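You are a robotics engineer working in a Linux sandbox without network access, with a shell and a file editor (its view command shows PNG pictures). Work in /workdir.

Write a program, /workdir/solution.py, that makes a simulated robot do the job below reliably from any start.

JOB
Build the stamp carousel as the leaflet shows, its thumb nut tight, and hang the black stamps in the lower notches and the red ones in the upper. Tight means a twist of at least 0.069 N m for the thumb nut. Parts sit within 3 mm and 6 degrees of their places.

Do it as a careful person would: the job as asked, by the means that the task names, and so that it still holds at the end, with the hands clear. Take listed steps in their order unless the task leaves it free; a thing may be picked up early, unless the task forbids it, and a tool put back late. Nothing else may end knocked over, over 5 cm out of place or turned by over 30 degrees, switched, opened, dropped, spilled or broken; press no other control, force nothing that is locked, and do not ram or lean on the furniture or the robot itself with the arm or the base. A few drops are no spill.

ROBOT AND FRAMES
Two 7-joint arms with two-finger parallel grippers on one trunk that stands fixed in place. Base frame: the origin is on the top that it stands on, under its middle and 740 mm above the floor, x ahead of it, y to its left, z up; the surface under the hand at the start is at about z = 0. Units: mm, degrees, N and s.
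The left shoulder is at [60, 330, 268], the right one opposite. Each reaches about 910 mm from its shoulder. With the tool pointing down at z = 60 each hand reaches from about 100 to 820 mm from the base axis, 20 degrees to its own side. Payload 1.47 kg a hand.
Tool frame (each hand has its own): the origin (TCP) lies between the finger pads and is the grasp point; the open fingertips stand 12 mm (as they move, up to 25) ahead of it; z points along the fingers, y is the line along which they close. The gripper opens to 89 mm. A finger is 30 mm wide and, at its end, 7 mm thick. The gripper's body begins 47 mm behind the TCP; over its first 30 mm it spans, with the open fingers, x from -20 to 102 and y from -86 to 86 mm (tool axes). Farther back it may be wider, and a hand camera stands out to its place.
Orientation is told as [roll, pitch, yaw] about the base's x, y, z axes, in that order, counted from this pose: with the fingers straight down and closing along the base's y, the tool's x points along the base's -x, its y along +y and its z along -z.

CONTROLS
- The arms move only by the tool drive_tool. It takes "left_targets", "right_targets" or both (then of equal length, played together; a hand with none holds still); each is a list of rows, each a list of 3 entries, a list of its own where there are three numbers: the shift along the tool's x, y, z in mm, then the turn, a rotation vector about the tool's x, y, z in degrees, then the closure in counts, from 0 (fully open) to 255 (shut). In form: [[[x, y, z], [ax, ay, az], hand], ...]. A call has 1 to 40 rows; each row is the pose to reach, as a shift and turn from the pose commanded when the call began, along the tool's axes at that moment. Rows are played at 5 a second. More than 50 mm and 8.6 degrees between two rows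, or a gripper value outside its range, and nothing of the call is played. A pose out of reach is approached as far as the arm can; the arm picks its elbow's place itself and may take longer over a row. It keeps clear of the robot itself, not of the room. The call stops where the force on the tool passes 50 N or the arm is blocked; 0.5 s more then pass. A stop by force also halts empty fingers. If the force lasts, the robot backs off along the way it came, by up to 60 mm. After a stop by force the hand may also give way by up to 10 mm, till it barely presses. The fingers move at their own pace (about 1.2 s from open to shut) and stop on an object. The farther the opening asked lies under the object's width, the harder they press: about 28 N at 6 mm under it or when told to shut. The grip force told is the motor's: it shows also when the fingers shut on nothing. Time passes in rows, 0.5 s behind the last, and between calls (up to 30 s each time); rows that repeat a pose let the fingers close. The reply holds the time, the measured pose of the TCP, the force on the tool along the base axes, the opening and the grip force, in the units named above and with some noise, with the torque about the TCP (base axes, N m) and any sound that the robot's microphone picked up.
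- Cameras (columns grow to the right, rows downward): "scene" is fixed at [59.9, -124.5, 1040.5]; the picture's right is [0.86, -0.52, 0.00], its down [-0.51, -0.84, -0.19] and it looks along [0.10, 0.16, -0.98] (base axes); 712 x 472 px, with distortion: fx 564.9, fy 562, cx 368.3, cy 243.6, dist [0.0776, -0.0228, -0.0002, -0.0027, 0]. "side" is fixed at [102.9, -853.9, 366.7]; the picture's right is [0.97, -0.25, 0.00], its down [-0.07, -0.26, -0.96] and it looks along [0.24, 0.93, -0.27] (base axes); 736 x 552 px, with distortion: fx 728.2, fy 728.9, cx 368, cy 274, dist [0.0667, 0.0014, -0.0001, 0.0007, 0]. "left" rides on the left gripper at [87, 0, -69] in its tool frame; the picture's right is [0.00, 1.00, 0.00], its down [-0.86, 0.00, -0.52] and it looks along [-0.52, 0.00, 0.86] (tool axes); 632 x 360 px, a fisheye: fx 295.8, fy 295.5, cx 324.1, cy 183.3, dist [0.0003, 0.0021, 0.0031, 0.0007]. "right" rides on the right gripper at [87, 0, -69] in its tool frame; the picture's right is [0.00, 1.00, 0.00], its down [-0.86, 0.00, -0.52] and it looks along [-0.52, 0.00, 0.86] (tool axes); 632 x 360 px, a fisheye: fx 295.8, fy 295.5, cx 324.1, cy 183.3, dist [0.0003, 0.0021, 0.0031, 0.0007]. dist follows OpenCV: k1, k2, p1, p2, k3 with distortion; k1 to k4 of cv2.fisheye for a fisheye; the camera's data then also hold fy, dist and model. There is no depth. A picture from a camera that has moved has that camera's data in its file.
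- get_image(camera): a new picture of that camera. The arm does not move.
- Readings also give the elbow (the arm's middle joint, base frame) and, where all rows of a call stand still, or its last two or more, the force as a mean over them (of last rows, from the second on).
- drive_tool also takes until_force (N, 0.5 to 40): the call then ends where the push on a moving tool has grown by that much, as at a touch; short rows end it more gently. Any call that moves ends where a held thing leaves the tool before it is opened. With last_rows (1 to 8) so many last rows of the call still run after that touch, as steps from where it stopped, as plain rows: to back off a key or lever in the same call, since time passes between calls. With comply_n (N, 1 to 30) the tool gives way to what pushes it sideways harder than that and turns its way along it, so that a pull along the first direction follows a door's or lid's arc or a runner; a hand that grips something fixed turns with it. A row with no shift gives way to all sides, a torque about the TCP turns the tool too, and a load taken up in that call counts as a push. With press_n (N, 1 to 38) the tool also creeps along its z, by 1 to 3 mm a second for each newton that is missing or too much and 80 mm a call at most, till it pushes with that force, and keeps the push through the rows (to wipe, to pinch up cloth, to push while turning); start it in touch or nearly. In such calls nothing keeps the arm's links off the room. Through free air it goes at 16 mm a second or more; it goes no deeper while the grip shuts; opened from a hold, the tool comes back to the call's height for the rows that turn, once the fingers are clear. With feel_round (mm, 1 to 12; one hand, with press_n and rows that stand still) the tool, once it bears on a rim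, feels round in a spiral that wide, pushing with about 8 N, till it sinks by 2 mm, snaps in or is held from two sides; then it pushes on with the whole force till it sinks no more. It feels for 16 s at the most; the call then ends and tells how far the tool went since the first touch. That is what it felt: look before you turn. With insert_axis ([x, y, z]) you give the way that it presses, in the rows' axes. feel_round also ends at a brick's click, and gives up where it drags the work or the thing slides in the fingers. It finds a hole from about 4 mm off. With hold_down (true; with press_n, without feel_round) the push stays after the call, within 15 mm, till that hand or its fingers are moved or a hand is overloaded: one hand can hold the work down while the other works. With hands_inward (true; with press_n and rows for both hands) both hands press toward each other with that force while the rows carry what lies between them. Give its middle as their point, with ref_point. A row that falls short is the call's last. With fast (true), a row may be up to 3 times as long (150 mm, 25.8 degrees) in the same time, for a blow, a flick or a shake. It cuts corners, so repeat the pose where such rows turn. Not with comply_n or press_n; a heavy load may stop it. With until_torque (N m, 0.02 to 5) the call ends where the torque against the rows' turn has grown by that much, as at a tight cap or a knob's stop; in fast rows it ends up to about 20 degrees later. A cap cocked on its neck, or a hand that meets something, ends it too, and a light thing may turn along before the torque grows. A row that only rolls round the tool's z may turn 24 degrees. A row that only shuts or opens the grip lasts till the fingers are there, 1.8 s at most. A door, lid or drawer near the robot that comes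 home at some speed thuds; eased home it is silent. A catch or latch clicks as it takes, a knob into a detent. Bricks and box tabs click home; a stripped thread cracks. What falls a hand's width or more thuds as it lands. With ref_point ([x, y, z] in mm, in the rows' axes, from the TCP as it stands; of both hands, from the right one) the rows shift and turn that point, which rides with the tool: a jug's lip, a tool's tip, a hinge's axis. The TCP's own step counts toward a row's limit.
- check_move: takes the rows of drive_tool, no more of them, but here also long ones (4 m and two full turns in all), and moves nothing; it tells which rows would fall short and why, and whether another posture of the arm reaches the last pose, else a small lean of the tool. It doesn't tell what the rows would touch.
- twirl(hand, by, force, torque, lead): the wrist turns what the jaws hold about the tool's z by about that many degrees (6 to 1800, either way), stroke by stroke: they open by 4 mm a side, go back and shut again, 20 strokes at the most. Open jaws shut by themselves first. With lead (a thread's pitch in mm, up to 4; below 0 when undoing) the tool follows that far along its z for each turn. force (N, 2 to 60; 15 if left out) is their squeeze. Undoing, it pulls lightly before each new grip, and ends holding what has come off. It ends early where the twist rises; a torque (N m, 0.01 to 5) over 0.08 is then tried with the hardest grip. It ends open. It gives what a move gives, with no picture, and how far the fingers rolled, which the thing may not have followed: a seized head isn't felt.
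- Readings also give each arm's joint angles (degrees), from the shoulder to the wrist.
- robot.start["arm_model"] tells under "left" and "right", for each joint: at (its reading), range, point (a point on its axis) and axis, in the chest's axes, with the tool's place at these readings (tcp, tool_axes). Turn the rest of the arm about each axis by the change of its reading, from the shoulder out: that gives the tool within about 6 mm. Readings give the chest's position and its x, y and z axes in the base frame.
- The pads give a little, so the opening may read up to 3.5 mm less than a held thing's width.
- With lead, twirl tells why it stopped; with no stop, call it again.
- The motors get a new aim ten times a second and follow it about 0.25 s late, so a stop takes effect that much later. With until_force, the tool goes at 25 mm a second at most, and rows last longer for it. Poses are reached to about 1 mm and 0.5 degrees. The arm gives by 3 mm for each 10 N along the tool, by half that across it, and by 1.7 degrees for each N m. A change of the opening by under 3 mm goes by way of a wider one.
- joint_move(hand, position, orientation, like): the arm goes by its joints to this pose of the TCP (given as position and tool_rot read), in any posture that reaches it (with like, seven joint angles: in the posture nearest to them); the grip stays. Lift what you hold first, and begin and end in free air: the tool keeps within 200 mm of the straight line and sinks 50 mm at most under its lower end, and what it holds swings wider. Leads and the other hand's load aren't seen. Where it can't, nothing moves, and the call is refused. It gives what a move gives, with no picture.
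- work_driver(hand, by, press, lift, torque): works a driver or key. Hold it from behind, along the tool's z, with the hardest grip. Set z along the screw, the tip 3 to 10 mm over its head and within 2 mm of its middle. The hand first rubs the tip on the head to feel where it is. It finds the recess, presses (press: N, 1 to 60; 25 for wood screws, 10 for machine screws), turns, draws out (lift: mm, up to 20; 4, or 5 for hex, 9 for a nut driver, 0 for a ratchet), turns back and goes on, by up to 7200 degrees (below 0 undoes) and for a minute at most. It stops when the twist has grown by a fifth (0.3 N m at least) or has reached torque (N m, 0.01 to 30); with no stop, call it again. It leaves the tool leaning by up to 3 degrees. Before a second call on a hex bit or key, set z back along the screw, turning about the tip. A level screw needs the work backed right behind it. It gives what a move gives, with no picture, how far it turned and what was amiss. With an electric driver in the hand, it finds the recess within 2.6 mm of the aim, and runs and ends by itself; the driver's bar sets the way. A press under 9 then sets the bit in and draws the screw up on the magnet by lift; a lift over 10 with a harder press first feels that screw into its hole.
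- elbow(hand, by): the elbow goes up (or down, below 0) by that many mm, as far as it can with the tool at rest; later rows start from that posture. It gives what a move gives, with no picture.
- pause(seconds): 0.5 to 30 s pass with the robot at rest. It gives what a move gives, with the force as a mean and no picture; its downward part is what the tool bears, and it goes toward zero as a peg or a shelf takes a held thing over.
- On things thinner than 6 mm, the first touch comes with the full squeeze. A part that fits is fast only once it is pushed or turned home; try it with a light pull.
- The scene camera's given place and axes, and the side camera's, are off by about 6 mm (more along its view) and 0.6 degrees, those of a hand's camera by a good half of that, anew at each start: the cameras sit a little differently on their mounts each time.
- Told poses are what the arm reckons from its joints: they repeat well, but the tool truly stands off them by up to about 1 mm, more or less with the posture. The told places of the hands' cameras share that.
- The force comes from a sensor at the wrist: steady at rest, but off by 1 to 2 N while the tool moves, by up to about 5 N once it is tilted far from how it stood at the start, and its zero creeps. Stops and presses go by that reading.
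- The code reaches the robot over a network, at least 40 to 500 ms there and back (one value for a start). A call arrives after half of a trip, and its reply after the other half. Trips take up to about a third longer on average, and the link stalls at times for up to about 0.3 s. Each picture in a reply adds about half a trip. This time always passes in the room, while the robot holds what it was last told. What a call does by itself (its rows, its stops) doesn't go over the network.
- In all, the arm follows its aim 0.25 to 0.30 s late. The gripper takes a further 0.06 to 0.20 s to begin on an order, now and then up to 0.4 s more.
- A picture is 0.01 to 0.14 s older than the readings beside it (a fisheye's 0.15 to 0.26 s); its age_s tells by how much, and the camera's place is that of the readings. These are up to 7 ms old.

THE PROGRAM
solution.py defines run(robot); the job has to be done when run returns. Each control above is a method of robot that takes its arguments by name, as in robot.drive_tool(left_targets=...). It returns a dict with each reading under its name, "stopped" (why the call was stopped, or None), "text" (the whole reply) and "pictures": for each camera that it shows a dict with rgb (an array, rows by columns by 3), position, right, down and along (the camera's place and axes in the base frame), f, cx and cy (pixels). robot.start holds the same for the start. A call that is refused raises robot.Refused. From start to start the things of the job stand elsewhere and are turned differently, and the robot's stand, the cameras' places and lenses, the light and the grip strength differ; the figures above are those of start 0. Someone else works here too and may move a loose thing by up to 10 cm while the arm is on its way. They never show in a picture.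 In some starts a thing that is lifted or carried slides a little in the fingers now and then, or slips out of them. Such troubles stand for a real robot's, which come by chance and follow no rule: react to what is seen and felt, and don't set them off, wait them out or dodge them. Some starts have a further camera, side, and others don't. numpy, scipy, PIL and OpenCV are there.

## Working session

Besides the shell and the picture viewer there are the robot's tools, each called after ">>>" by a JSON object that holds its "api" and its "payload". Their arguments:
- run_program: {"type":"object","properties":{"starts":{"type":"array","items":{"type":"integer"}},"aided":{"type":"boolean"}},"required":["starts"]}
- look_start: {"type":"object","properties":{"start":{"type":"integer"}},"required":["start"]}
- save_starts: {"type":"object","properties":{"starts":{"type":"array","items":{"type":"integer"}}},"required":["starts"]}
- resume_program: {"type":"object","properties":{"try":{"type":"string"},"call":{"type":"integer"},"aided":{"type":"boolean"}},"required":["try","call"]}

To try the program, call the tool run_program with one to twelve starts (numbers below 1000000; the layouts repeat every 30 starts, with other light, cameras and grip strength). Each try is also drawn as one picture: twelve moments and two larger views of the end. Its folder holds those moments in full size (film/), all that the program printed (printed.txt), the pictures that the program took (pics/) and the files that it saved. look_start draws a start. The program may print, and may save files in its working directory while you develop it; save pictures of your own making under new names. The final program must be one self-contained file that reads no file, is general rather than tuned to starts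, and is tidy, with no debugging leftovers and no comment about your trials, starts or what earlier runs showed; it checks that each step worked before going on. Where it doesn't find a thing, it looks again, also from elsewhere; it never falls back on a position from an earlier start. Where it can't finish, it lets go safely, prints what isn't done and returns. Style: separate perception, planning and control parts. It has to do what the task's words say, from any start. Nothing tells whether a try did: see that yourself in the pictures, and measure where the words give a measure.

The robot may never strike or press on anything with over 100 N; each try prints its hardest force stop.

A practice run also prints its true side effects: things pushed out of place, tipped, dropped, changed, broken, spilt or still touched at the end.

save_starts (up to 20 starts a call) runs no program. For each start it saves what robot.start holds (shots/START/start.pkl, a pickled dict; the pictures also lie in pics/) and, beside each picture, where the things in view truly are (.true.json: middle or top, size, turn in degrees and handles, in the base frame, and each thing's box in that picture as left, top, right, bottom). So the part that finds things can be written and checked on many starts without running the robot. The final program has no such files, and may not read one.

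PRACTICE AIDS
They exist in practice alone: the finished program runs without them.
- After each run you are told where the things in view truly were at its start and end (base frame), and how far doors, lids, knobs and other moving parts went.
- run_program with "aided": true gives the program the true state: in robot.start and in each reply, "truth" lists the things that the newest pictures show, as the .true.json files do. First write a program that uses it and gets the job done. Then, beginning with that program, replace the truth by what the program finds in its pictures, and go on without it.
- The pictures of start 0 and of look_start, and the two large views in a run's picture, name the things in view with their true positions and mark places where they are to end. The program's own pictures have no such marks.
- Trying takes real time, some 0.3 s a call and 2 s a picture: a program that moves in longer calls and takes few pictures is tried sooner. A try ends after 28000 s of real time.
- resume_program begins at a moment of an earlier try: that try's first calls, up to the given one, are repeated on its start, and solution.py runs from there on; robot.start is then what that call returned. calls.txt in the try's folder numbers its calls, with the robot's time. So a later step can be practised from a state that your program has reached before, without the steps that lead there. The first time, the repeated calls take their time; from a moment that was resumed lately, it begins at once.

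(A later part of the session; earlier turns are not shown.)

```bash
cd /workdir && cat src/b_vision.py
```

```text
# ======================================================================================
# Perception: outlines of the models are matched with edges in the pictures
# ======================================================================================

# Colours are counted relative to the board's. For each material: the mix of red, green and
# blue that falls across its outline, and by how much the same mix of logarithms falls.
EDGE_MIX = np.array([[-1, 0, 0], [0, 0, 1], [1, -1, 0], [1, 0, -1], [-1, 0, 1], [0, 1, 0]], np.float32)
EDGE_FALL = np.array([0.5, 0.2, 0.35, 0.15, 0.2, 0.35], np.float32)
EDGE_WORTH = np.array([1, 1, 1, 1, 0.5, 0.6])


def ramp(value, zero, one):
    return np.clip((value - zero) / (one - zero), 0, 1)


class View:
    """A picture with its camera's model and place."""

    def __init__(self, picture, eye=None, axes=None):
        self.rgb = cv2.GaussianBlur(picture['rgb'].astype(np.float32), (0, 0), 0.7)
        self.eye, self.axes = camera_place(picture) if eye is None else (eye, axes)
        self.focal = np.array([picture['f'], picture.get('fy', picture['f'])])
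        self.centre = np.array([picture['cx'], picture['cy']])
        self.dist = np.array(picture.get('dist', np.zeros(5)), float)
        self.fisheye = picture.get('model') == 'fisheye'
        rim = cv2.GaussianBlur(self.rgb.max(2), (0, 0), 2) < 4
        self.blocked = cv2.dilate(rim.astype(np.float32), np.ones((9, 9)))
        self.image = self.looks = None

    def shift(self, twist):
        """Corrects the camera's place by a shift and a turn in its own axes."""
        self.eye, self.axes = self.eye + self.axes @ twist[:3], self.axes @ rotation(twist[3:])

    def project(self, points):
        q, k = (points - self.eye) @ self.axes, self.dist
        if self.fisheye:
            r = np.hypot(q[..., 0], q[..., 1]) + 1e-9
            t = np.arctan2(r, q[..., 2])
            t2 = np.minimum(t * t, 2.0)
            flat = q[..., :2] * (t / r * (1 + t2 * np.polyval(k[3::-1], t2)))[..., None]
        else:
            flat = q[..., :2] / np.maximum(q[..., 2:], 1.0)
            x, y = flat[..., 0], flat[..., 1]
            r2 = np.minimum(x * x + y * y, 1.5)
            flat = flat * (1 + r2 * np.polyval(k[[4, 1, 0]], r2))[..., None] + np.stack(
                [2 * k[2] * x * y + k[3] * (r2 + 2 * x * x),
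                 2 * k[3] * x * y + k[2] * (r2 + 2 * y * y)], -1)
        return (flat * self.focal + self.centre).astype(np.float32)

    def sample(self, image, points):
        """The image's values at a 2-d array of points; NaN outside the picture."""
        return cv2.remap(image, self.project(points), None, cv2.INTER_LINEAR, borderValue=(np.nan,) * 4)

    def block(self, corners):
        """Leaves out the part of the picture that a convex body covers."""
        cv2.fillConvexPoly(self.blocked, cv2.convexHull(self.project(corners).astype(np.int32)), 1)

    def colour_of(self, board):
        points = board.grid(8, -10)[None]
        return np.median(self.sample(self.rgb, points)[self.sample(self.blocked, points) == 0], 0)

    def balance(self, board_colour):
        """Prepares, for each material, how like it each pixel is and its edge measure."""
        self.image = np.where(self.blocked[..., None] > 0, np.nan, self.rgb / board_colour).astype(np.float32)
        logs = np.log(self.image + 0.03)
        level, redness, warmth = logs[..., 0], logs[..., 0] - logs[..., 1], logs[..., 0] - logs[..., 2]
        likeness = {DARK: ramp(level, -0.4, -0.7) * ramp(redness, 0.45, 0.3),
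                    WHITE: ramp(warmth, -0.1, -0.25) * ramp(level, -0.9, -0.5),
                    RED: ramp(redness, 0.25, 0.45),
                    WOOD: ramp(warmth, 0.03, 0.12) * ramp(redness, 0.45, 0.3) * ramp(level, -1.5, -1.1),
                    STEEL: ramp(warmth, -0.05, -0.2) * ramp(level, -1.1, -0.7),
                    BRASS: ramp(warmth, 0.0, 0.15) * ramp(level, -0.9, -0.5)}
        self.looks = [np.dstack([likeness[m], logs @ EDGE_MIX[m] / EDGE_FALL[m]]).astype(np.float32)
                      for m in MATERIALS]


def camera_place(picture):
    u, _, v = np.linalg.svd(np.array([picture[k] for k in ('right', 'down', 'along')], float).T)
    return np.array(picture['position'], float), u @ v


class HandCamera:
    """A camera on a gripper. How it sits there is told only roughly, and is measured on the parts."""

    def __init__(self, picture, position, axes):
        eye, turn = camera_place(picture)
        self.eye, self.axes, self.board_colour = (eye - position) @ axes, axes.T @ turn, None

    def view(self, picture, position, axes, gap, board):
        view = View(picture, position + axes @ self.eye, axes @ self.axes)
        for hull in finger_hulls(gap):
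            view.block(position + hull @ axes.T)
        if board is not None:
            if self.board_colour is None:
                self.board_colour = view.colour_of(board)
            view.balance(self.board_colour)
        return view

    def calibrate(self, things, views, reaches):
        """Corrects the camera's mount, the views and the places of the upright things together."""
        freedoms = [freedom([6, 6, 0], [0, 0, 4 if thing.shape.notches else 0]) for thing in things]
        fitted, twist = refine(things, freedoms, views, reaches=reaches, calibrate=True)
        self.eye, self.axes = self.eye + self.axes @ twist[:3], self.axes @ rotation(twist[3:])
        for thing, fit in zip(things, fitted):
            thing.become(fit)


def find_board(view):
    """The largest warm-coloured patch on the table in front of the robot, or None."""
    points = MAP + UP * BOARD_TOP
    rgb = np.nan_to_num(view.sample(view.rgb, points)) + 3
    warmth = np.log(rgb[..., 0] / rgb[..., 2])
    lit = (rgb.min(2) > 25) & (abs(points[..., :2] - [360, 0]) < [280, 520]).all(2)
    if not lit.any():
        return None
    wood = lit & (warmth > np.percentile(warmth[lit], 30) + 0.3)
    wood = cv2.morphologyEx(wood.astype(np.uint8), cv2.MORPH_OPEN, np.ones((2, 2)))
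    count, labels, stats, _ = cv2.connectedComponentsWithStats(wood)
    if count < 2:
        return None
    patch = points[labels == 1 + stats[1:, cv2.CC_STAT_AREA].argmax()]
    centre, size, angle = cv2.minAreaRect(patch[:, :2].astype(np.float32))
    if min(size) < 180 or max(size) < 500:
        return None
    angle = 90 + wrap(angle + (90 if size[1] > size[0] else 0) - 90, 180)
    board = Board(np.array([*centre, BOARD_TOP]), rotation(UP * angle), np.array(sorted(size)[::-1]) / 2)
    bare = bare_table(view, board)
    board.verge = MAP_STEP * (distance_transform_edt(~bare) - distance_transform_edt(bare))
    return board


def bare_table(view, board):
    """Which points of the map are on the board, or on the table round it with nothing on it."""
    red, green, blue = np.log(view.sample(cv2.GaussianBlur(view.rgb, (0, 0), 1), MAP) + 3).transpose(2, 0, 1)
    colour, outside = np.dstack([green, red - blue, red - green]), board.beyond(MAP)
    change = colour - np.nanmedian(colour[(outside > 12) & (outside < 30)], 0)
    like = ((change > [-0.9, -0.06, -0.06]) & (change < [0.3, 0.06, 0.06])).all(2)
    patches, _ = label(binary_opening(binary_closing(like | (outside < 15)), np.ones((9, 9))))
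    return binary_erosion(patches == np.median(patches[outside < 0])) | (outside < 25)


def crossed(thing, points, eye, through=False):
    """For each point and piece of the thing: does the sight line to the point cross the piece?"""
    start = thing.local(eye)
    way = thing.local(points) - start
    radius, bottom, top = thing.shape.bounds.T
    rise = np.where(abs(way[:, 2:]) < 1e-6, 1e-6, way[:, 2:])
    a, b = (bottom - start[2]) / rise, (top - start[2]) / rise
    first = np.maximum(np.minimum(a, b), 0)
    last = np.minimum(np.maximum(a, b), 9 if through else 0.999)
    nearest = -(way[:, :2] @ start[:2]) / (dot(way[:, :2], way[:, :2]) + 1e-9)
    along = np.clip(nearest[:, None], first, last)
    return (first < last) & (norm(start[:2] + along[..., None] * way[:, None, :2]) < radius)


def visible_outline(thing, view, others=()):
    """Points, outward normals and materials of the outline that nothing known hides."""
    points, normals, materials, pieces = thing.shape.outline(thing.local(view.eye))
    points, normals = thing.origin + points @ thing.axes.T, normals @ thing.axes.T
    alike = materials[:, None] == thing.shape.materials
    hidden = crossed(thing, points, view.eye) | alike & crossed(thing, points + normals, view.eye, True)
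    keep = ~(hidden & (pieces[:, None] != np.arange(len(thing.shape.bounds)))).any(1)
    for other in others:
        keep &= ~crossed(other, points, view.eye).any(1)
    return points[keep], normals[keep], materials[keep]


def match(thing, views, others=(), shifts=np.zeros((1, 3)), slack=0.0, most=200):
    """How well the thing, at each shift, shows in the views (0 to 1) and how much of it is in view."""
    found, counted = np.zeros((2, len(shifts), len(MATERIALS)))
    for view in views:
        points, normals, materials = visible_outline(thing, view, others)
        across = normals * np.maximum(1.6 * norm(points - view.eye) / view.focal[0], 1.2 + slack)[:, None]
        for m in np.unique(materials):
            chosen = np.flatnonzero(materials == m)
            every = -(-len(chosen) // most)
            chosen = chosen[::every]
            inside, outside = (view.sample(view.looks[m], points[chosen] + side * across[chosen] + shifts[:, None])
                               for side in (-1, 1))
            fit = inside[..., 0] * np.clip(inside[..., 1] - outside[..., 1], 0, 1)
            found[:, m] += every * np.nansum(fit, 1)
            counted[:, m] += every * (~np.isnan(fit)).sum(1)
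    weights = EDGE_WORTH / (counted + 12)
    return (found * weights).sum(1) / (counted * weights + 0.01).sum(1), counted.sum(1)


def measure_edges(view, points, normals, materials, reach):
    """For each outline point: its edge's distance outward (pixels), the edge's contrast, mm per pixel."""
    pixel = norm(points - view.eye) / view.focal[0]
    steps = np.arange(-reach - 1.5, reach + 1.6, 0.5)
    probes = points[:, None] + (pixel[:, None] * steps)[..., None] * normals[:, None]
    profile = dot(view.sample(view.image, probes), EDGE_MIX[materials][:, None])
    fall = np.nan_to_num(profile[:, :-4] - profile[:, 4:], nan=-1.0)
    best = np.clip(fall.argmax(1), 1, fall.shape[1] - 2)
    a, b, c = (fall[np.arange(len(best)), best + k] for k in (-1, 0, 1))
    peak = steps[best + 2] + 0.5 * np.clip(0.5 * (a - c) / np.minimum(a - 2 * b + c, -1e-6), -1, 1)
    whole = ~np.isnan(profile[:, 2 * reach - 2:2 * reach + 9]).any(1) & (np.minimum(a, c) > -1)
    return peak, np.where(whole & (b >= a) & (b >= c), b, 0), pixel


def freedom(shift, turn=(0, 0, 0), azimuth=0.0):
    """A pose's likely errors as a matrix; the axes run along the azimuth, to its left and up."""
    return np.kron(np.eye(2), rotation(UP * azimuth)) * np.r_[shift, turn]


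def refine(things, freedoms, views, others=(), reaches=(6, 4, 2, 2), calibrate=False):
    """Fits the things to the edges in the views. Returns them and the correction of the camera's mount.

    With calibrate, the views are corrected too: by the mount that they share and a little each.
    """
    freedoms = list(freedoms)
    if calibrate:
        freedoms += [freedom([0.3] * 3, [0.08] * 3)] * len(views) + [freedom([3] * 3, [0.4] * 3)]
    state, fitted = np.zeros((len(freedoms), 6)), list(things)
    for reach in reaches:
        rows, gaps, weights = [np.zeros((0, state.size))], [], []
        for (k, view), (index, thing) in itertools.product(enumerate(views), enumerate(fitted)):
            rest = [t for t in (*fitted, *others) if t is not thing]
            points, normals, materials = visible_outline(thing, view, rest)
            if len(points) == 0:
                continue
            gap, contrast, pixel = measure_edges(view, points, normals, materials, reach)
            row = np.zeros((len(points), *state.shape))
            lever = np.radians(np.cross(points - thing.middle, normals))
            row[:, index] = np.c_[normals, lever] @ freedoms[index]
            for slot in (len(things) + k, -1) if calibrate else ():
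                lever = np.radians(np.cross(points - view.eye, normals))
                row[:, slot] = -np.c_[normals @ view.axes, lever @ view.axes] @ freedoms[slot]
            rows.append(row.reshape(len(points), -1) / pixel[:, None])
            gaps.extend(gap)
            weights.extend(ramp(contrast, 0.03, 0.18))
        rows, gaps, weights = np.vstack(rows), np.array(gaps), np.array(weights)
        step = np.zeros(state.size)
        for spread in np.geomspace(reach, max(reach / 4, 0.6), 6):
            trust = weights / (1 + ((gaps - rows @ step) / spread) ** 2) ** 2
            step = np.linalg.solve((rows.T * trust) @ rows + np.eye(state.size),
                                   rows.T @ (trust * gaps) - state.ravel())
        step = step.reshape(state.shape)
        state += step
        fitted = [thing.moved(*np.split(free @ s, 2)) for thing, free, s in zip(things, freedoms, state)]
        for slot, view in enumerate(views if calibrate else (), len(things)):
            view.shift(freedoms[slot] @ step[slot] + freedoms[-1] @ step[-1])
    return fitted, (freedoms[-1] @ state[-1] if calibrate else None)


SEEN, SURE = 0.5, 0.62


def best_yaw(disc, views, others):
    half = 180 / disc.shape.notches[0]
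    return max((disc.moved(0, disc.axis * yaw) for yaw in np.arange(-half, half, 2.0)),
               key=lambda turned: match(turned, views, others, slack=0.5)[0][0])


def settle(thing, views, others=()):
    """Fits a part that rests about where it is said to; returns it and how well it shows."""
    if thing.on_end:
        free = freedom([5, 5, 0], [0, 0, 4 if thing.shape.notches else 0])
    elif thing.shape.notches:
        free = freedom([5, 5, 4], [4, 4, 4])
    else:
        free = freedom([5, 5, 1.5 * len(views) - 1], [0, 3 * len(views), 10], azimuth_of(thing.axis))
    (thing,), _ = refine([thing], [free], views, others)
    if thing.lean < UPRIGHT:
        thing.axes = leaning(thing.yaw, 0)
    return thing, match(thing, views, others)[0][0]


def rest_poses(shape, fallen):
    """The ways a part can rest with its middle over the origin."""
    for lean, height in [(0, shape.height / 2), *(shape.rests if fallen else ())]:
        for azimuth in np.linspace(0, 360, 1 + int(30 * np.sin(np.radians(lean))), endpoint=False):
            axes = leaning(azimuth, lean)
            yield Thing(shape, UP * height - axes[:, 2] * shape.height / 2, axes)


def search(shape, views, places, others=(), fallen=False, count=1):
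    """Parts of that shape that seem to rest on any of the places, each with how well it shows."""
    _, tiles = np.unique(places // [48, 48, 40], axis=0, return_inverse=True)
    guesses = []
    for tile in range(tiles.max() + 1):
        spots = places[tiles.ravel() == tile]
        centre = spots.mean(0)
        for pose in rest_poses(shape, fallen):
            scores, _ = match(pose.moved(centre), views, shifts=spots - centre, slack=1.2, most=20)
            guesses.append((scores.max(), pose.moved(spots[scores.argmax()])))
    results = []
    for score, guess in sorted(guesses, key=lambda g: -g[0]):
        if score < SEEN / 2 or len(results) >= 2 * count + 8:
            break
        if overlaps(guess, others) or any(norm(guess.origin - t.origin) < 8 for t, _ in results):
            continue
        if shape.notches:
            guess = best_yaw(guess, views, others)
        results.append(settle(guess, views, others))
    return sorted((result for result in results if result[1] > SEEN), key=lambda result: -result[1])


def overlaps(thing, others):
    core = np.vstack([thing.skin, thing.at(np.linspace(0, thing.shape.height, 12)[:, None])])
    for other in others:
        if norm(other.middle - thing.middle) < 200:
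            depth = -distance_to(other, core)
            if depth.max() > 6 or (depth > 0).mean() > 0.3 or norm(other.middle - thing.middle) < 15:
                return True
    return False


def in_view(thing, views, others):
    """Whether enough of the thing's outline would show to judge if it is there."""
    return match(thing, views, others)[1][0] > 40


def fit_along(thing, views, others, drops, free):
    """Fits an upright part whose height is in doubt; returns it and how well it shows."""
    shifts = -UP * np.array(drops, float)[:, None]
    thing = thing.moved(shifts[match(thing, views, others, shifts, slack=0.3)[0].argmax()])
    if thing.shape.notches:
        thing = best_yaw(thing, views, others)
    (thing,), _ = refine([thing], [freedom([free, free, 4], [0, 0, 5 if thing.shape.notches else 0])],
                         views, others, reaches=(6, 4, 2))
    return thing, match(thing, views, others)[0][0]


def fit_carousel(world, views, tolerance, held=()):
    """Whether the views show the carousel; it is moved if they show it farther off than the tolerance."""
    mark = world.landmark
    fitted, score = settle(mark, views, [*world.things(mark), *held])
    if score > 0.8 * SEEN and norm(fitted.skin - mark.skin).max() > tolerance:
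        world.move_carousel(fitted)
    return score > 0.8 * SEEN


def fit_upper_disc(world, views):
    """The upper disc can turn on the post until the nut is tight."""
    disc = world.discs.get(SMALL_DISC)
    if disc is not None:
        fitted, score = fit_along(disc, views, world.things(disc), [0], 0.3)
        if score > 0.8 * SEEN:
            disc.axes = fitted.axes


def part_on_post(world, views):
    """The next part of the stack if it shows in its seat, else None; the nut may be still on top of its thread."""
    seat = world.next_seat()
    thing, score = fit_along(seat, views, world.things(), range(-15 if seat.shape is NUT else -1, 2), 0.3)
    if score > 0.8 * SEEN:
        return Thing(thing.shape, thing.origin if seat.shape is NUT else seat.origin, thing.axes)
    return None


def stamp_in(world, notch, views):
    """The stamp that hangs anywhere along the notch, or None."""
    seat = world.seat_in(notch)
    places = seat.origin + heading(seat.yaw) * np.arange(0, 20, 2.0)[:, None]
    others = [thing for thing in world.things(world.hung.get(notch)) if thing.shape is seat.shape or thing in world.tower]
    guess = seat.moved(places[match(seat, views, others, places - seat.origin, slack=0.5)[0].argmax()] - seat.origin)
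    stamp, score = settle(guess, views, others)
    return stamp if score > 0.8 * SEEN else None


def align_board(world, view):
    """Moves the board by as much as the view that it was found in is off at the foot."""
    view.balance(view.colour_of(world.board))
    for foot, _ in search(FOOT, [view], world.post + np.mgrid[-28:29:4, -28:29:4, 0:1].reshape(3, -1).T)[:1]:
        view.eye = view.eye + world.post - foot.origin
        world.board = find_board(view) or world.board


def check_notches(world, views):
    for notch in world.notches:
        if in_view(world.seat_in(notch), views, world.things(world.hung.get(notch))):
            stamp = stamp_in(world, notch, views)
            world.hung.pop(notch, None)
            if stamp is not None:
                world.hung[notch] = stamp


def check_loose(world, views, centre, radius):
    """Forgets the loose parts near a point that aren't where they were, and refits the others."""
    for thing in list(world.loose):
        others = world.things(thing)
        if norm((thing.middle - centre)[:2]) < radius and in_view(thing, views, others):
            fitted, score = settle(thing, views, others)
            if score - distrust(world, fitted) > SEEN:
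                thing.become(fitted)
            else:
                world.loose.remove(thing)


def distrust(world, thing):
    return 0.08 * sum(old.shape is thing.shape and norm(old.middle - thing.middle) < 15 for old in world.letdowns)


def adopt(world, finds, bar):
    """Takes the clearest finds for the parts that are missing."""
    for thing, score in sorted(finds, key=lambda find: distrust(world, find[0]) - find[1]):
        if score - distrust(world, thing) > bar and world.missing(thing.shape) and not overlaps(thing, world.things()):
            (world.tower if thing.shape is FOOT else world.loose).append(thing)


def find_missing(world, views, places, shapes, bar, fallen=False):
    """Adopts the missing parts that show better than the bar; returns the fainter finds too."""
    finds = []
    for shape in shapes:
        if world.missing(shape):
            finds += search(shape, views, places, world.things(), fallen, world.missing(shape))
            adopt(world, finds, bar)
    return finds
```

```bash
cd /workdir && cat src/c_planning.py src/d_control.py
```

```text
# ======================================================================================
# Planning: grips, free places and clear paths
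# ======================================================================================

SAFE_HEIGHT = 330.0
POST_TOP = BOARD_TOP + FOOT.height
LEAST_TILT, MOST_TILT = -60.0, 48.0
SIGNS = {'left': 1, 'right': -1}

# Each arm's way out of the other's reach, from beside the board to its parking place.
WAY_OUT = {'left': np.array([(400, 330, 350, 120, 0), (370, 867, 350, 120, 0), (-200, 780, 380, 240, 0)], float),
           'right': np.array([(400, -330, 350, -120, 0), (370, -867, 350, -120, 0)], float)}


@dataclass
class Grip:
    """How a part is held for mounting. The tilt keeps the palm clear of the post and the discs."""
    side: str
    azimuth: float   # where the hand likes to point
    tilt: float
    height: float    # of the gripped point on the part's axis
    width: float
    pad: tuple       # that point's x and z in the tool's frame
    sag: float       # how far the part may slide down unseen

    @property
    def opening(self):
        return opening_round(self.width)

    def grasp(self, azimuth):
        return Grasp(azimuth, self.tilt, self.pad, self.height, self.opening)


GRIPS = {SLEEVE: Grip('left', 250, 40, 47, 18, (-2, 12), 30),
         LARGE_DISC: Grip('left', 240, 35, 12, 24, (9.6, 20.8), 8),
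         SMALL_DISC: Grip('left', 255, 5, 13, 24, (0, 18), 8),
         NUT: Grip('right', -215, 0, 28, 31, (0, 18), 8),
         BLACK_STAMP: Grip('right', -180, 15, 56, 24, (3, 18), 8),
         RED_STAMP: Grip('right', -180, 15, 56, 24, (3, 18), 8)}


STRAIGHT_UP = (UP * 40,)


@dataclass
class Grasp:
    """A way to take a part. A makeshift hold is good for moving it aside and no more."""
    azimuth: float
    tilt: float
    pad: tuple
    height: float
    opening: float
    makeshift: bool = False
    way: tuple = STRAIGHT_UP   # the shifts by which the hand leaves with the part, and comes to it

    def pose(self, thing):
        return pose_for(np.array([self.pad[0], 0, self.pad[1]]), thing.at(self.height), self.azimuth, self.tilt)

    def approach(self, thing):
        """The poses from a look from above down to the grasp."""
        height = thing.skin[:, 2].max() + 110 if self.way is STRAIGHT_UP else SAFE_HEIGHT - 50
        above = np.r_[(thing.middle + self.way[-1])[:2], height, self.azimuth, np.clip(self.tilt, -10, 10)]
        grasp = self.pose(thing)
        return [above, *(shifted(grasp, shift) for shift in self.way[::-1]), grasp]


def opening_round(width):
    return float(np.clip(width + 21, 45, 89))


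def pose_for(tool_point, point, azimuth, tilt):
    """The pose that brings a point of the tool to a point in the room."""
    turned = np.array([0, 0, 0, azimuth, tilt], float)
    return np.r_[point - tool_axes(turned) @ tool_point, azimuth, tilt]


def shifted(pose, shift):
    return pose + np.r_[shift, 0, 0]


def raised(pose, by):
    return shifted(pose, UP * by)


def at_height(pose, height):
    return raised(pose, height - pose[2])


def backed_off(pose, by):
    return shifted(pose, -by * tool_axes(pose)[:, 2])


def righting_tilt(held):
    """The tool's tilt at which the held part stands upright."""
    return np.degrees(np.arctan2(-held.axis[0], -held.axis[2]))


def upright_pose(held, origin, azimuth):
    return pose_for(held.origin, origin, azimuth, righting_tilt(held))


def spread(poses, step, turn):
    """Poses along the path after its first, at most step mm and turn degrees apart."""
    path = []
    for a, b in zip(poses, poses[1:]):
        count = int(max(norm((b - a)[:3]) / step, norm((b - a)[3:]) / turn)) + 1
        path.extend(np.linspace(a, b, count + 1)[1:])


def azimuths(side, near, through=None, period=15):
    """The azimuths that the wrist allows, a period apart, the nearest first."""
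    through = near if through is None else through
    every = through + period * np.arange(-720 // period, 720 // period)
    return sorted(every[abs(SIGNS[side] * every - 135) <= 195], key=lambda azimuth: abs(azimuth - near))


def clearance(world, poses, gap, held=None, but=None):
    """The least room along the path for the hand and what it holds; below zero they touch.

    Whatever stands round the bare table counts as a steep slope. The part given as but is no obstacle.
    """
    path = np.vstack([poses[0], *spread(poses, 8, 4)])
    balls = hand_balls(gap)
    if held is not None:
        balls = np.vstack([balls, np.c_[held.skin, np.full(len(held.skin), 6.0)]])
    points = path[:, None, :3] + balls[:, :3] @ tool_axes(path).transpose(0, 2, 1)
    points, radii = points.reshape(-1, 3), np.tile(balls[:, 3], len(path))
    height = points[:, 2]
    floor = np.where(world.board.beyond(points) < 5, BOARD_TOP, 0)
    slope = np.maximum((height - 1.5 * world.board.off_table(points)) / 1.8, height - 255)
    room = (np.minimum(height - floor, slope) - radii).min()
    for thing in [*world.things(but), *world.pegs, Thing(TRUNK, np.zeros(3), np.eye(3))]:
        near = norm(points - thing.middle) - radii < thing.shape.radius + thing.shape.height / 2 + 10
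        if near.any():
            room = min(room, (distance_to(thing, points[near]) - radii[near]).min())
    return room


def detours(start, goal, post):
    """Level ways between two poses: straight, and round the post either way."""
    yield []
    (first, last), (begin, end) = zip(*[(norm((p[:3] - post)[:2]), azimuth_of(p[:3] - post)) for p in (start, goal)])
    short = wrap(end - begin)
    for sweep, facing in itertools.product((short, short - np.copysign(360, short)), (False, True)):
        way = []
        for share in np.linspace(0, 1, int(abs(sweep) / 25) + 2):
            pose = start + share * (goal - start)
            pose[:2] = (post + heading(begin + share * sweep) * max(135, first + share * (last - first)))[:2]
            if facing:
                pose[3] = goal[3] - (1 - share) * sweep
            way.append(pose)
        yield way


def routes(world, start, goal, gap, held=None):
    """Clear paths to the goal: up, across and down. Low ones come first, so that nothing can fall far."""
    lowest, options = max(start[2], goal[2]), []
    for height in np.arange(lowest, max(lowest, SAFE_HEIGHT) + 30, 30):
        a, b = at_height(start, height), at_height(goal, height)
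        for way in detours(a, b, world.post) if world.tower and held is not None else [[]]:
            length = norm(np.diff([a, *way, b], axis=0)).sum()
            options.append((height + length / 8, [a, a, *way, b, b, goal]))
    for _, route in sorted(options, key=lambda option: option[0]):
        if clearance(world, route, gap, held) > 0:
            yield route


def mounting_grasps(thing):
    grip = GRIPS[thing.shape]
    return [grip.grasp(azimuth) for azimuth in azimuths(grip.side, grip.azimuth) if thing.lean < UPRIGHT]


def pad_point(thing, height, tilt):
    """The point of the pads that meets the part's axis at that height with the fingertips off the ground."""
    depth = 6.5 if thing.shape.notches else np.clip(thing.at(height)[2] - thing.skin[:, 2].min() - 3, 7, 11)
    x, t = 9.6 * np.clip(tilt / 35, -1, 1), np.radians(abs(tilt))
    return x, 25 - (depth - (15 - abs(x)) * np.sin(t)) / np.cos(t)


def moving_grasps(thing, side):
    """Ways to take a part by its proper grip however it lies; first those from which it can be stood up."""
    grip, near = GRIPS[thing.shape], SIGNS[side] * 190
    ways = azimuths(side, near, period=30) if thing.on_end else azimuths(side, near, azimuth_of(thing.axis), 180)
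    leans = [np.degrees(np.arctan2(thing.axis @ heading(azimuth), thing.axis[2])) for azimuth in ways]
    options = [(azimuth, righting - lean) for righting in (grip.tilt, 42, -57)
               for azimuth, lean in zip(ways, leans) if -58 < righting - lean < 43]
    options += [(azimuth, tilt) for tilt in ((40, -55) if thing.lean > 150 else (0, 25, -25)) for azimuth in ways]
    return [Grasp(azimuth, tilt, pad_point(thing, grip.height, tilt), grip.height, grip.opening)
            for azimuth, tilt in options]


def makeshift_grasps(thing, side):
    """Any hold on a small part: across or along it, or between the two, at either end or in the middle."""
    heights = [GRIPS[thing.shape].height, thing.shape.height / 2, 6]
    for swing, tilt in itertools.product((0, 90, 30, -30, 60, -60), (0, 25, -25, 39, -42, -55)):
        for azimuth in azimuths(side, SIGNS[side] * 190, azimuth_of(thing.axis) + swing, 180):
            for height, opening in itertools.product(heights, (45, 60, 89)):
                if not thing.shape.notches and (thing.lean > UPRIGHT or height > 20):
                    yield Grasp(azimuth, tilt, pad_point(thing, height, tilt), height, opening, makeshift=True)


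def ways_out(world, thing):
    """The ways by which a loose part comes free of the carousel: straight up, or a little up and outward."""
    def room(shifts):
        return np.array([distance_to(other, thing.skin[::2] + shifts[:, None]).min() for other in world.carousel])

    out = (thing.middle - world.post) * [1, 1, 0]
    ways = [(UP * lift, UP * lift + heading(azimuth_of(out) + aside) * (150 - norm(out)))
            for lift in (6, 26) for aside in (0, -25, 25) if 20 < norm(out) < 130]
    least = np.minimum(room(np.zeros((1, 3))), 0) - 1.5
    return [way for way in (STRAIGHT_UP, *ways)
            if (room(spread([0 * UP, *way, way[-1] + UP * 200], 5, 1)) > least).all()]


def clear_grasps(world, thing, grasps):
    """Those of the grasps that the open hand can come to, each with its way in and out."""
    ways = ways_out(world, thing) if thing in world.loose else [STRAIGHT_UP]
    for grasp in grasps:
        but = None if grasp.makeshift else thing
        if clearance(world, [grasp.pose(thing)], grasp.opening, but=but) > -0.5:
            for way in ways:
                path = replace(grasp, way=way).approach(thing)
                if clearance(world, [at_height(path[0], SAFE_HEIGHT), *path], grasp.opening, but=but) > -0.5:
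                    yield replace(grasp, way=way)
                    break


def neighbours(world, thing):
    """The part itself and the loose parts that may be in a hand's way to it, the nearest first."""
    gaps = {other: distance_to(other, thing.skin).min() for other in world.loose if other is not thing}
    return [thing, *sorted((other for other in gaps if gaps[other] < 90), key=gaps.get)]


def free_spots(world, shape, near):
    """Roomy places on the board, away from the carousel and not far from a point; the best first."""
    spots = world.board.grid(10, -35)
    room = np.min([norm((spots[:, None] - thing.skin[::4])[..., :2]).min(1)
                   for thing in [*world.things(), *world.pegs]], axis=0) - shape.radius
    usable = (room > 12) & (norm(spots - world.post) > 160)
    worth = np.minimum(room, 90) - 0.1 * norm(spots - near) - 0.3 * np.maximum(world.board.beyond(spots) + 90, 0)
    chosen = []
    for spot in spots[usable][np.argsort(-worth[usable])]:
        if len(chosen) < 8 and all(norm(spot - other) > 50 for other in chosen):
            chosen.append(spot)
    return chosen


def resting_poses(world, held, side, start, gap, as_it_lay):
    """Poses that set the held part on a free spot: upright if the hand can, else lying handily."""
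    tilt, near = start[4] if as_it_lay else righting_tilt(held), start[3]
    if not LEAST_TILT <= tilt <= MOST_TILT:
        lying = np.copysign(held.shape.rests[0][0], tilt)
        tilt, near = np.clip(tilt - lying, LEAST_TILT, 42), SIGNS[side] * (30 if lying > 0 else 210)
    for spot, azimuth in itertools.product(free_spots(world, held.shape, start[:3]), azimuths(side, near, period=30)):
        pose = pose_for(held.middle, spot, azimuth, tilt)
        balls = hand_balls(0)[:3]
        lowest = min(held.carried(pose[:3], tool_axes(pose)).skin[:, 2].min(),
                     (pose[2] + balls[:, :3] @ tool_axes(pose)[2] - balls[:, 3]).min())
        pose = raised(pose, BOARD_TOP - lowest)
        if clearance(world, [raised(pose, 40), raised(pose, 1)], opening_round(gap)) > 0:
            yield pose


def drawn_out(world, thing):
    """The level shift that takes a held part out from between the discs; none for a part on the post."""
    out = (thing.middle - world.post) * [1, 1, 0]
    return unit(out) * max(LARGE_DISC.radius + 30 - norm(out), 0) * (norm(out) > 20)


def notch_yaw(world):
    """Where a notch of each disc is to point: along the board, and above one of the lower disc's."""
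    along = azimuth_of(world.board.axes[:, 0])
    return along - turn_to(world.landmark, along)


def turn_to(thing, yaw):
    """The least turn that points one of the part's notches, if it has any, toward the yaw."""
    return wrap(yaw - thing.yaw, 360 / thing.shape.notches[0]) if thing.shape.notches else 0.0


def poses_on_post(world, held, yaw):
    """Poses that seat the held part on the post; a disc gets a notch toward the yaw."""
    grip, seat = GRIPS[held.shape], world.next_seat().origin
    ways = azimuths(grip.side, -110 if held.shape is NUT else grip.azimuth)
    if held.shape.notches:
        ways = azimuths(grip.side, grip.azimuth, yaw - yaw_in_hand(held), 360 // held.shape.notches[0])
    for azimuth in ways:
        pose = upright_pose(held, seat, azimuth)
        if clearance(world, [over_post(pose, seat, held.shape), pose], grip.opening) > -2:
            yield pose


def yaw_in_hand(held):
    """The held part's yaw when it is upright and the tool's azimuth is zero."""
    return held.carried(np.zeros(3), tool_axes(upright_pose(held, np.zeros(3), 0))).yaw


def over_post(pose, seat, shape):
    return raised(pose, POST_TOP + 15 + GRIPS[shape].sag - seat[2])


# A stamp comes to its notch from this far out, with the disc at the middle of its neck.
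ENTRY_OUT, ENTRY_UP, RELEASE_GAP = 45.0, 12.0, 40.0


def entry_of(seat):
    return seat.origin + heading(seat.yaw) * ENTRY_OUT + UP * ENTRY_UP


def poses_at_notch(world, held, notch, near):
    """Poses at the notch's entry and at its end, the hand facing the post as nearly as it can."""
    seat = world.seat_in(notch)
    for aside in (0, -15, 15, -30, 30):
        for azimuth in azimuths('right', near, seat.yaw + 180 + aside, 360):
            poses = [upright_pose(held, origin, azimuth) for origin in (entry_of(seat), seat.origin)]
            if clearance(world, poses, RELEASE_GAP) > 0:
                yield poses


def askew(world, notch):
    """Whether the stamp in the notch hangs short of its end."""
    seat = world.seat_in(notch)
    return seat.local(world.hung[notch].origin)[0] > 2.0


def in_the_way(world, notch):
    """The loose parts that a stamp would meet on its way into the notch."""
    seat = world.seat_in(notch)
    swept = np.vstack([seat.skin + shift for shift in np.linspace(0, entry_of(seat) - seat.origin, 6)])
    return [thing for thing in world.loose if distance_to(thing, swept).min() < 12]


def poses_above(point, side, height=290.0):
    """Poses from which the hand camera sees the table round a point from three sides."""
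    return [np.r_[point[:2], height, SIGNS[side] * azimuth, -10] for azimuth in (110, 190, 270)]


def close_poses(board, side):
    """Low and slanting looks at a hand's half of the board, which show how its camera sits."""
    sign = SIGNS[side]
    return [np.r_[board.place(sign * along)[:2], height, sign * azimuth, tilt]
            for along, height, azimuth, tilt in ((105, 150, 265, 35), (235, 135, 235, 0), (190, 135, 160, 20))]


def poses_round_carousel(post, side):
    """Slanting looks at the carousel from three sides, which reach under its discs."""
    return [np.r_[(post - heading(azimuth) * 130)[:2], 190, azimuth, 25]
            for azimuth in SIGNS[side] * np.array([270.0, 180.0, 90.0])]


def stations(board):
    """Points to look round for a lost part: along the board, then beside it."""
    return [board.place(along, across) for along, across in
            ((-220, 0), (0, 0), (220, 0), (-400, 0), (400, 0), *itertools.product((-260, 0, 260), (-170, 170)))]


def places_near(centre, radius):
    return MAP[norm((MAP - centre)[..., :2]) < radius]


def resting_places(world, centre, radius):
    """Where a part's underside can be near a point: on the board, the bare table, a disc or the post."""
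    flat = places_near(centre, radius)
    outside = world.board.beyond(flat)
    places = [flat[outside < 8] + UP * BOARD_TOP, flat[(outside > -8) & (world.board.off_table(flat) < 5)]]
    for disc in (thing for thing in world.things() if thing.shape.notches):
        places.append(flat[norm((flat - disc.origin)[:, :2]) < disc.shape.radius] + UP * disc.at(PLATE_TOP)[2])
    if 0 < len(world.tower) < len(STACK):
        places.append(world.post + UP * FOOT.bounds[1:, 2:])
    return np.vstack(places)


# ======================================================================================
# Control: one arm with its gripper, force sensor and camera
# ======================================================================================

class Setback(Exception):
    """A step did not go as planned."""


class Arm:
    """Every move is reckoned from the measured pose, and is checked against it afterwards."""

    def __init__(self, robot, side):
        self.robot, self.side, self.reply = robot, side, robot.start
        self.chain = Chain(robot.start['arm_model'][side], robot.start['chest position'], SIGNS[side])
        self.camera = HandCamera(robot.start['pictures'][side], self.position, self.axes)
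        self.opening, self.held, self.makeshift = 89.0, None, False

    def reading(self, name):
        return np.array(self.reply[f'{self.side}_{name}'], float)

    @property
    def position(self):
        return self.reading('position')

    @property
    def axes(self):
        return Rotation.from_euler('xyz', self.reading('tool_rot'), degrees=True).as_matrix() * [-1, 1, -1]

    @property
    def pose(self):
        _, y, z = self.axes.T
        rough = self.chain.azimuth(self.reading('joint angles'))
        azimuth = rough + wrap(azimuth_of(y) - 90 - rough)
        return np.r_[self.position, azimuth, np.degrees(np.arctan2(z @ heading(azimuth), -z[2]))]

    @property
    def gap(self):
        return float(self.reading('finger_gap'))

    @property
    def load(self):
        """The held part in the base frame."""
        return self.held.carried(self.position, self.axes)

    def _targets(self, path=None, still=0):
        closure = int(np.clip(round((88.8 - self.opening) / 0.349), 0, 255))
        rows = [[[0, 0, 0], [0, 0, 0], closure]] * still
        for pose in () if path is None else path:
            turn = Rotation.from_matrix(self.axes.T @ tool_axes(pose)).as_rotvec(degrees=True)
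            rows.append([((pose[:3] - self.position) @ self.axes).tolist(), turn.tolist(), closure])
        return {f'{self.side}_targets': rows}

    def _call(self, control, **arguments):
        """Runs a control and tells whether it was stopped."""
        try:
            self.reply = control(**arguments)
        except self.robot.Refused as refusal:
            raise Setback(f'a move was refused: {refusal}') from None
        if self.held is not None and ('left the tool' in (self.reply['stopped'] or '') or not self.grips(self.held)):
            name, self.held = self.held.shape.name, None
            raise Setback(f'the {name} slipped out of the fingers')
        return bool(self.reply['stopped'])

    def grips(self, thing):
        return self.gap > 5 if self.makeshift else abs(self.gap - GRIPS[thing.shape].width) < 4

    def _expect(self, pose):
        error = self.pose - pose
        if norm(error[:3]) > 6 or norm(wrap(error[3:])) > 4:
            raise Setback(f'the {self.side} hand did not get where it was sent')

    def reaches(self, poses):
        path = spread([self.pose, *poses], 150, 45)
        try:
            return 'every row is in reach' in self.robot.check_move(**self._targets(path[:40]))['text']
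        except self.robot.Refused:
            return False

    def move(self, *poses, step=40):
        """Goes through the poses in free air."""
        path = spread([self.pose, *poses], step, 8)
        for part in np.array_split(path, -(-len(path) // 40)):
            self._call(self.robot.drive_tool, **self._targets(part))
            self._expect(part[-1])

    def hop(self, pose):
        """Goes to a high pose by the joints, which brings the elbow back upright."""
        angles = Rotation.from_matrix(tool_axes(pose) * [-1, 1, -1]).as_euler('xyz', degrees=True)
        try:
            self._call(self.robot.joint_move, hand=self.side, position=pose[:3].tolist(),
                       orientation=angles.tolist(), like=self.chain.posture(pose).tolist())
        except Setback:
            if not self.reaches([pose]):
                return False
            self.move(pose)
        return True

    def touch(self, pose, force):
        """Goes slowly toward the pose and tells whether something stopped it.

        The sensor errs while the tool moves, so a stop counts only if it comes again at the same place.
        """
        for attempt in range(5):
            before = self.position
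            if not self._call(self.robot.drive_tool, **self._targets(spread([self.pose, pose], 10, 4)),
                              until_force=force):
                self._expect(pose)
                return False
            if attempt and norm(self.position - before) < 1.5:
                break
        return True

    def feel_for_hole(self, radius):
        self._call(self.robot.drive_tool, **self._targets(still=3), press_n=4, feel_round=radius,
                   insert_axis=(-UP @ self.axes).tolist())

    def rest(self):
        self._call(self.robot.pause, seconds=0.5)

    def look(self, board):
        self.rest()
        picture = self.robot.get_image(camera=self.side)['pictures'][self.side]
        return self.camera.view(picture, self.position, self.axes, self.gap, board)

    def set_opening(self, opening):
        self.held, self.makeshift = None, False
        if abs(opening - self.opening) > 1:
            self.opening = opening
            self._call(self.robot.drive_tool, **self._targets(still=3))

    def grasp(self, thing, grasp):
        """Shuts the fingers on the part, which they draw to their middle."""
        self.set_opening(0 if grasp.makeshift else GRIPS[thing.shape].width - 7)
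        self.makeshift = grasp.makeshift
        if not self.grips(thing):
            raise Setback(f'the fingers did not find the {thing.shape.name}')
        held = thing.within(self.position, self.axes)
        self.held = held.moved([0, -held.at(grasp.height)[1], 0])

    def twirl(self, degrees, torque):
        """Screws on what is between the fingers and tells whether the twist rose to the torque."""
        self.held = None
        stopped = self._call(self.robot.twirl, hand=self.side, by=degrees, force=15, torque=torque, lead=THREAD_PITCH)
        self.opening = self.gap
        return stopped

    def twist(self, torque):
        """Turns the held nut on in small steps and tells whether it bore the torque twice running."""
        self.rest()
        slack, borne = self.reading('torque')[2], [0.0]
        while len(borne) < 12 and min(borne[-2:]) < torque:
            self._call(self.robot.drive_tool, **self._targets([self.pose - [0, 0, 0, 2.5, 0]] * 3))
            borne.append(self.reading('torque')[2] - slack)
        return min(borne[-2:]) >= torque
```

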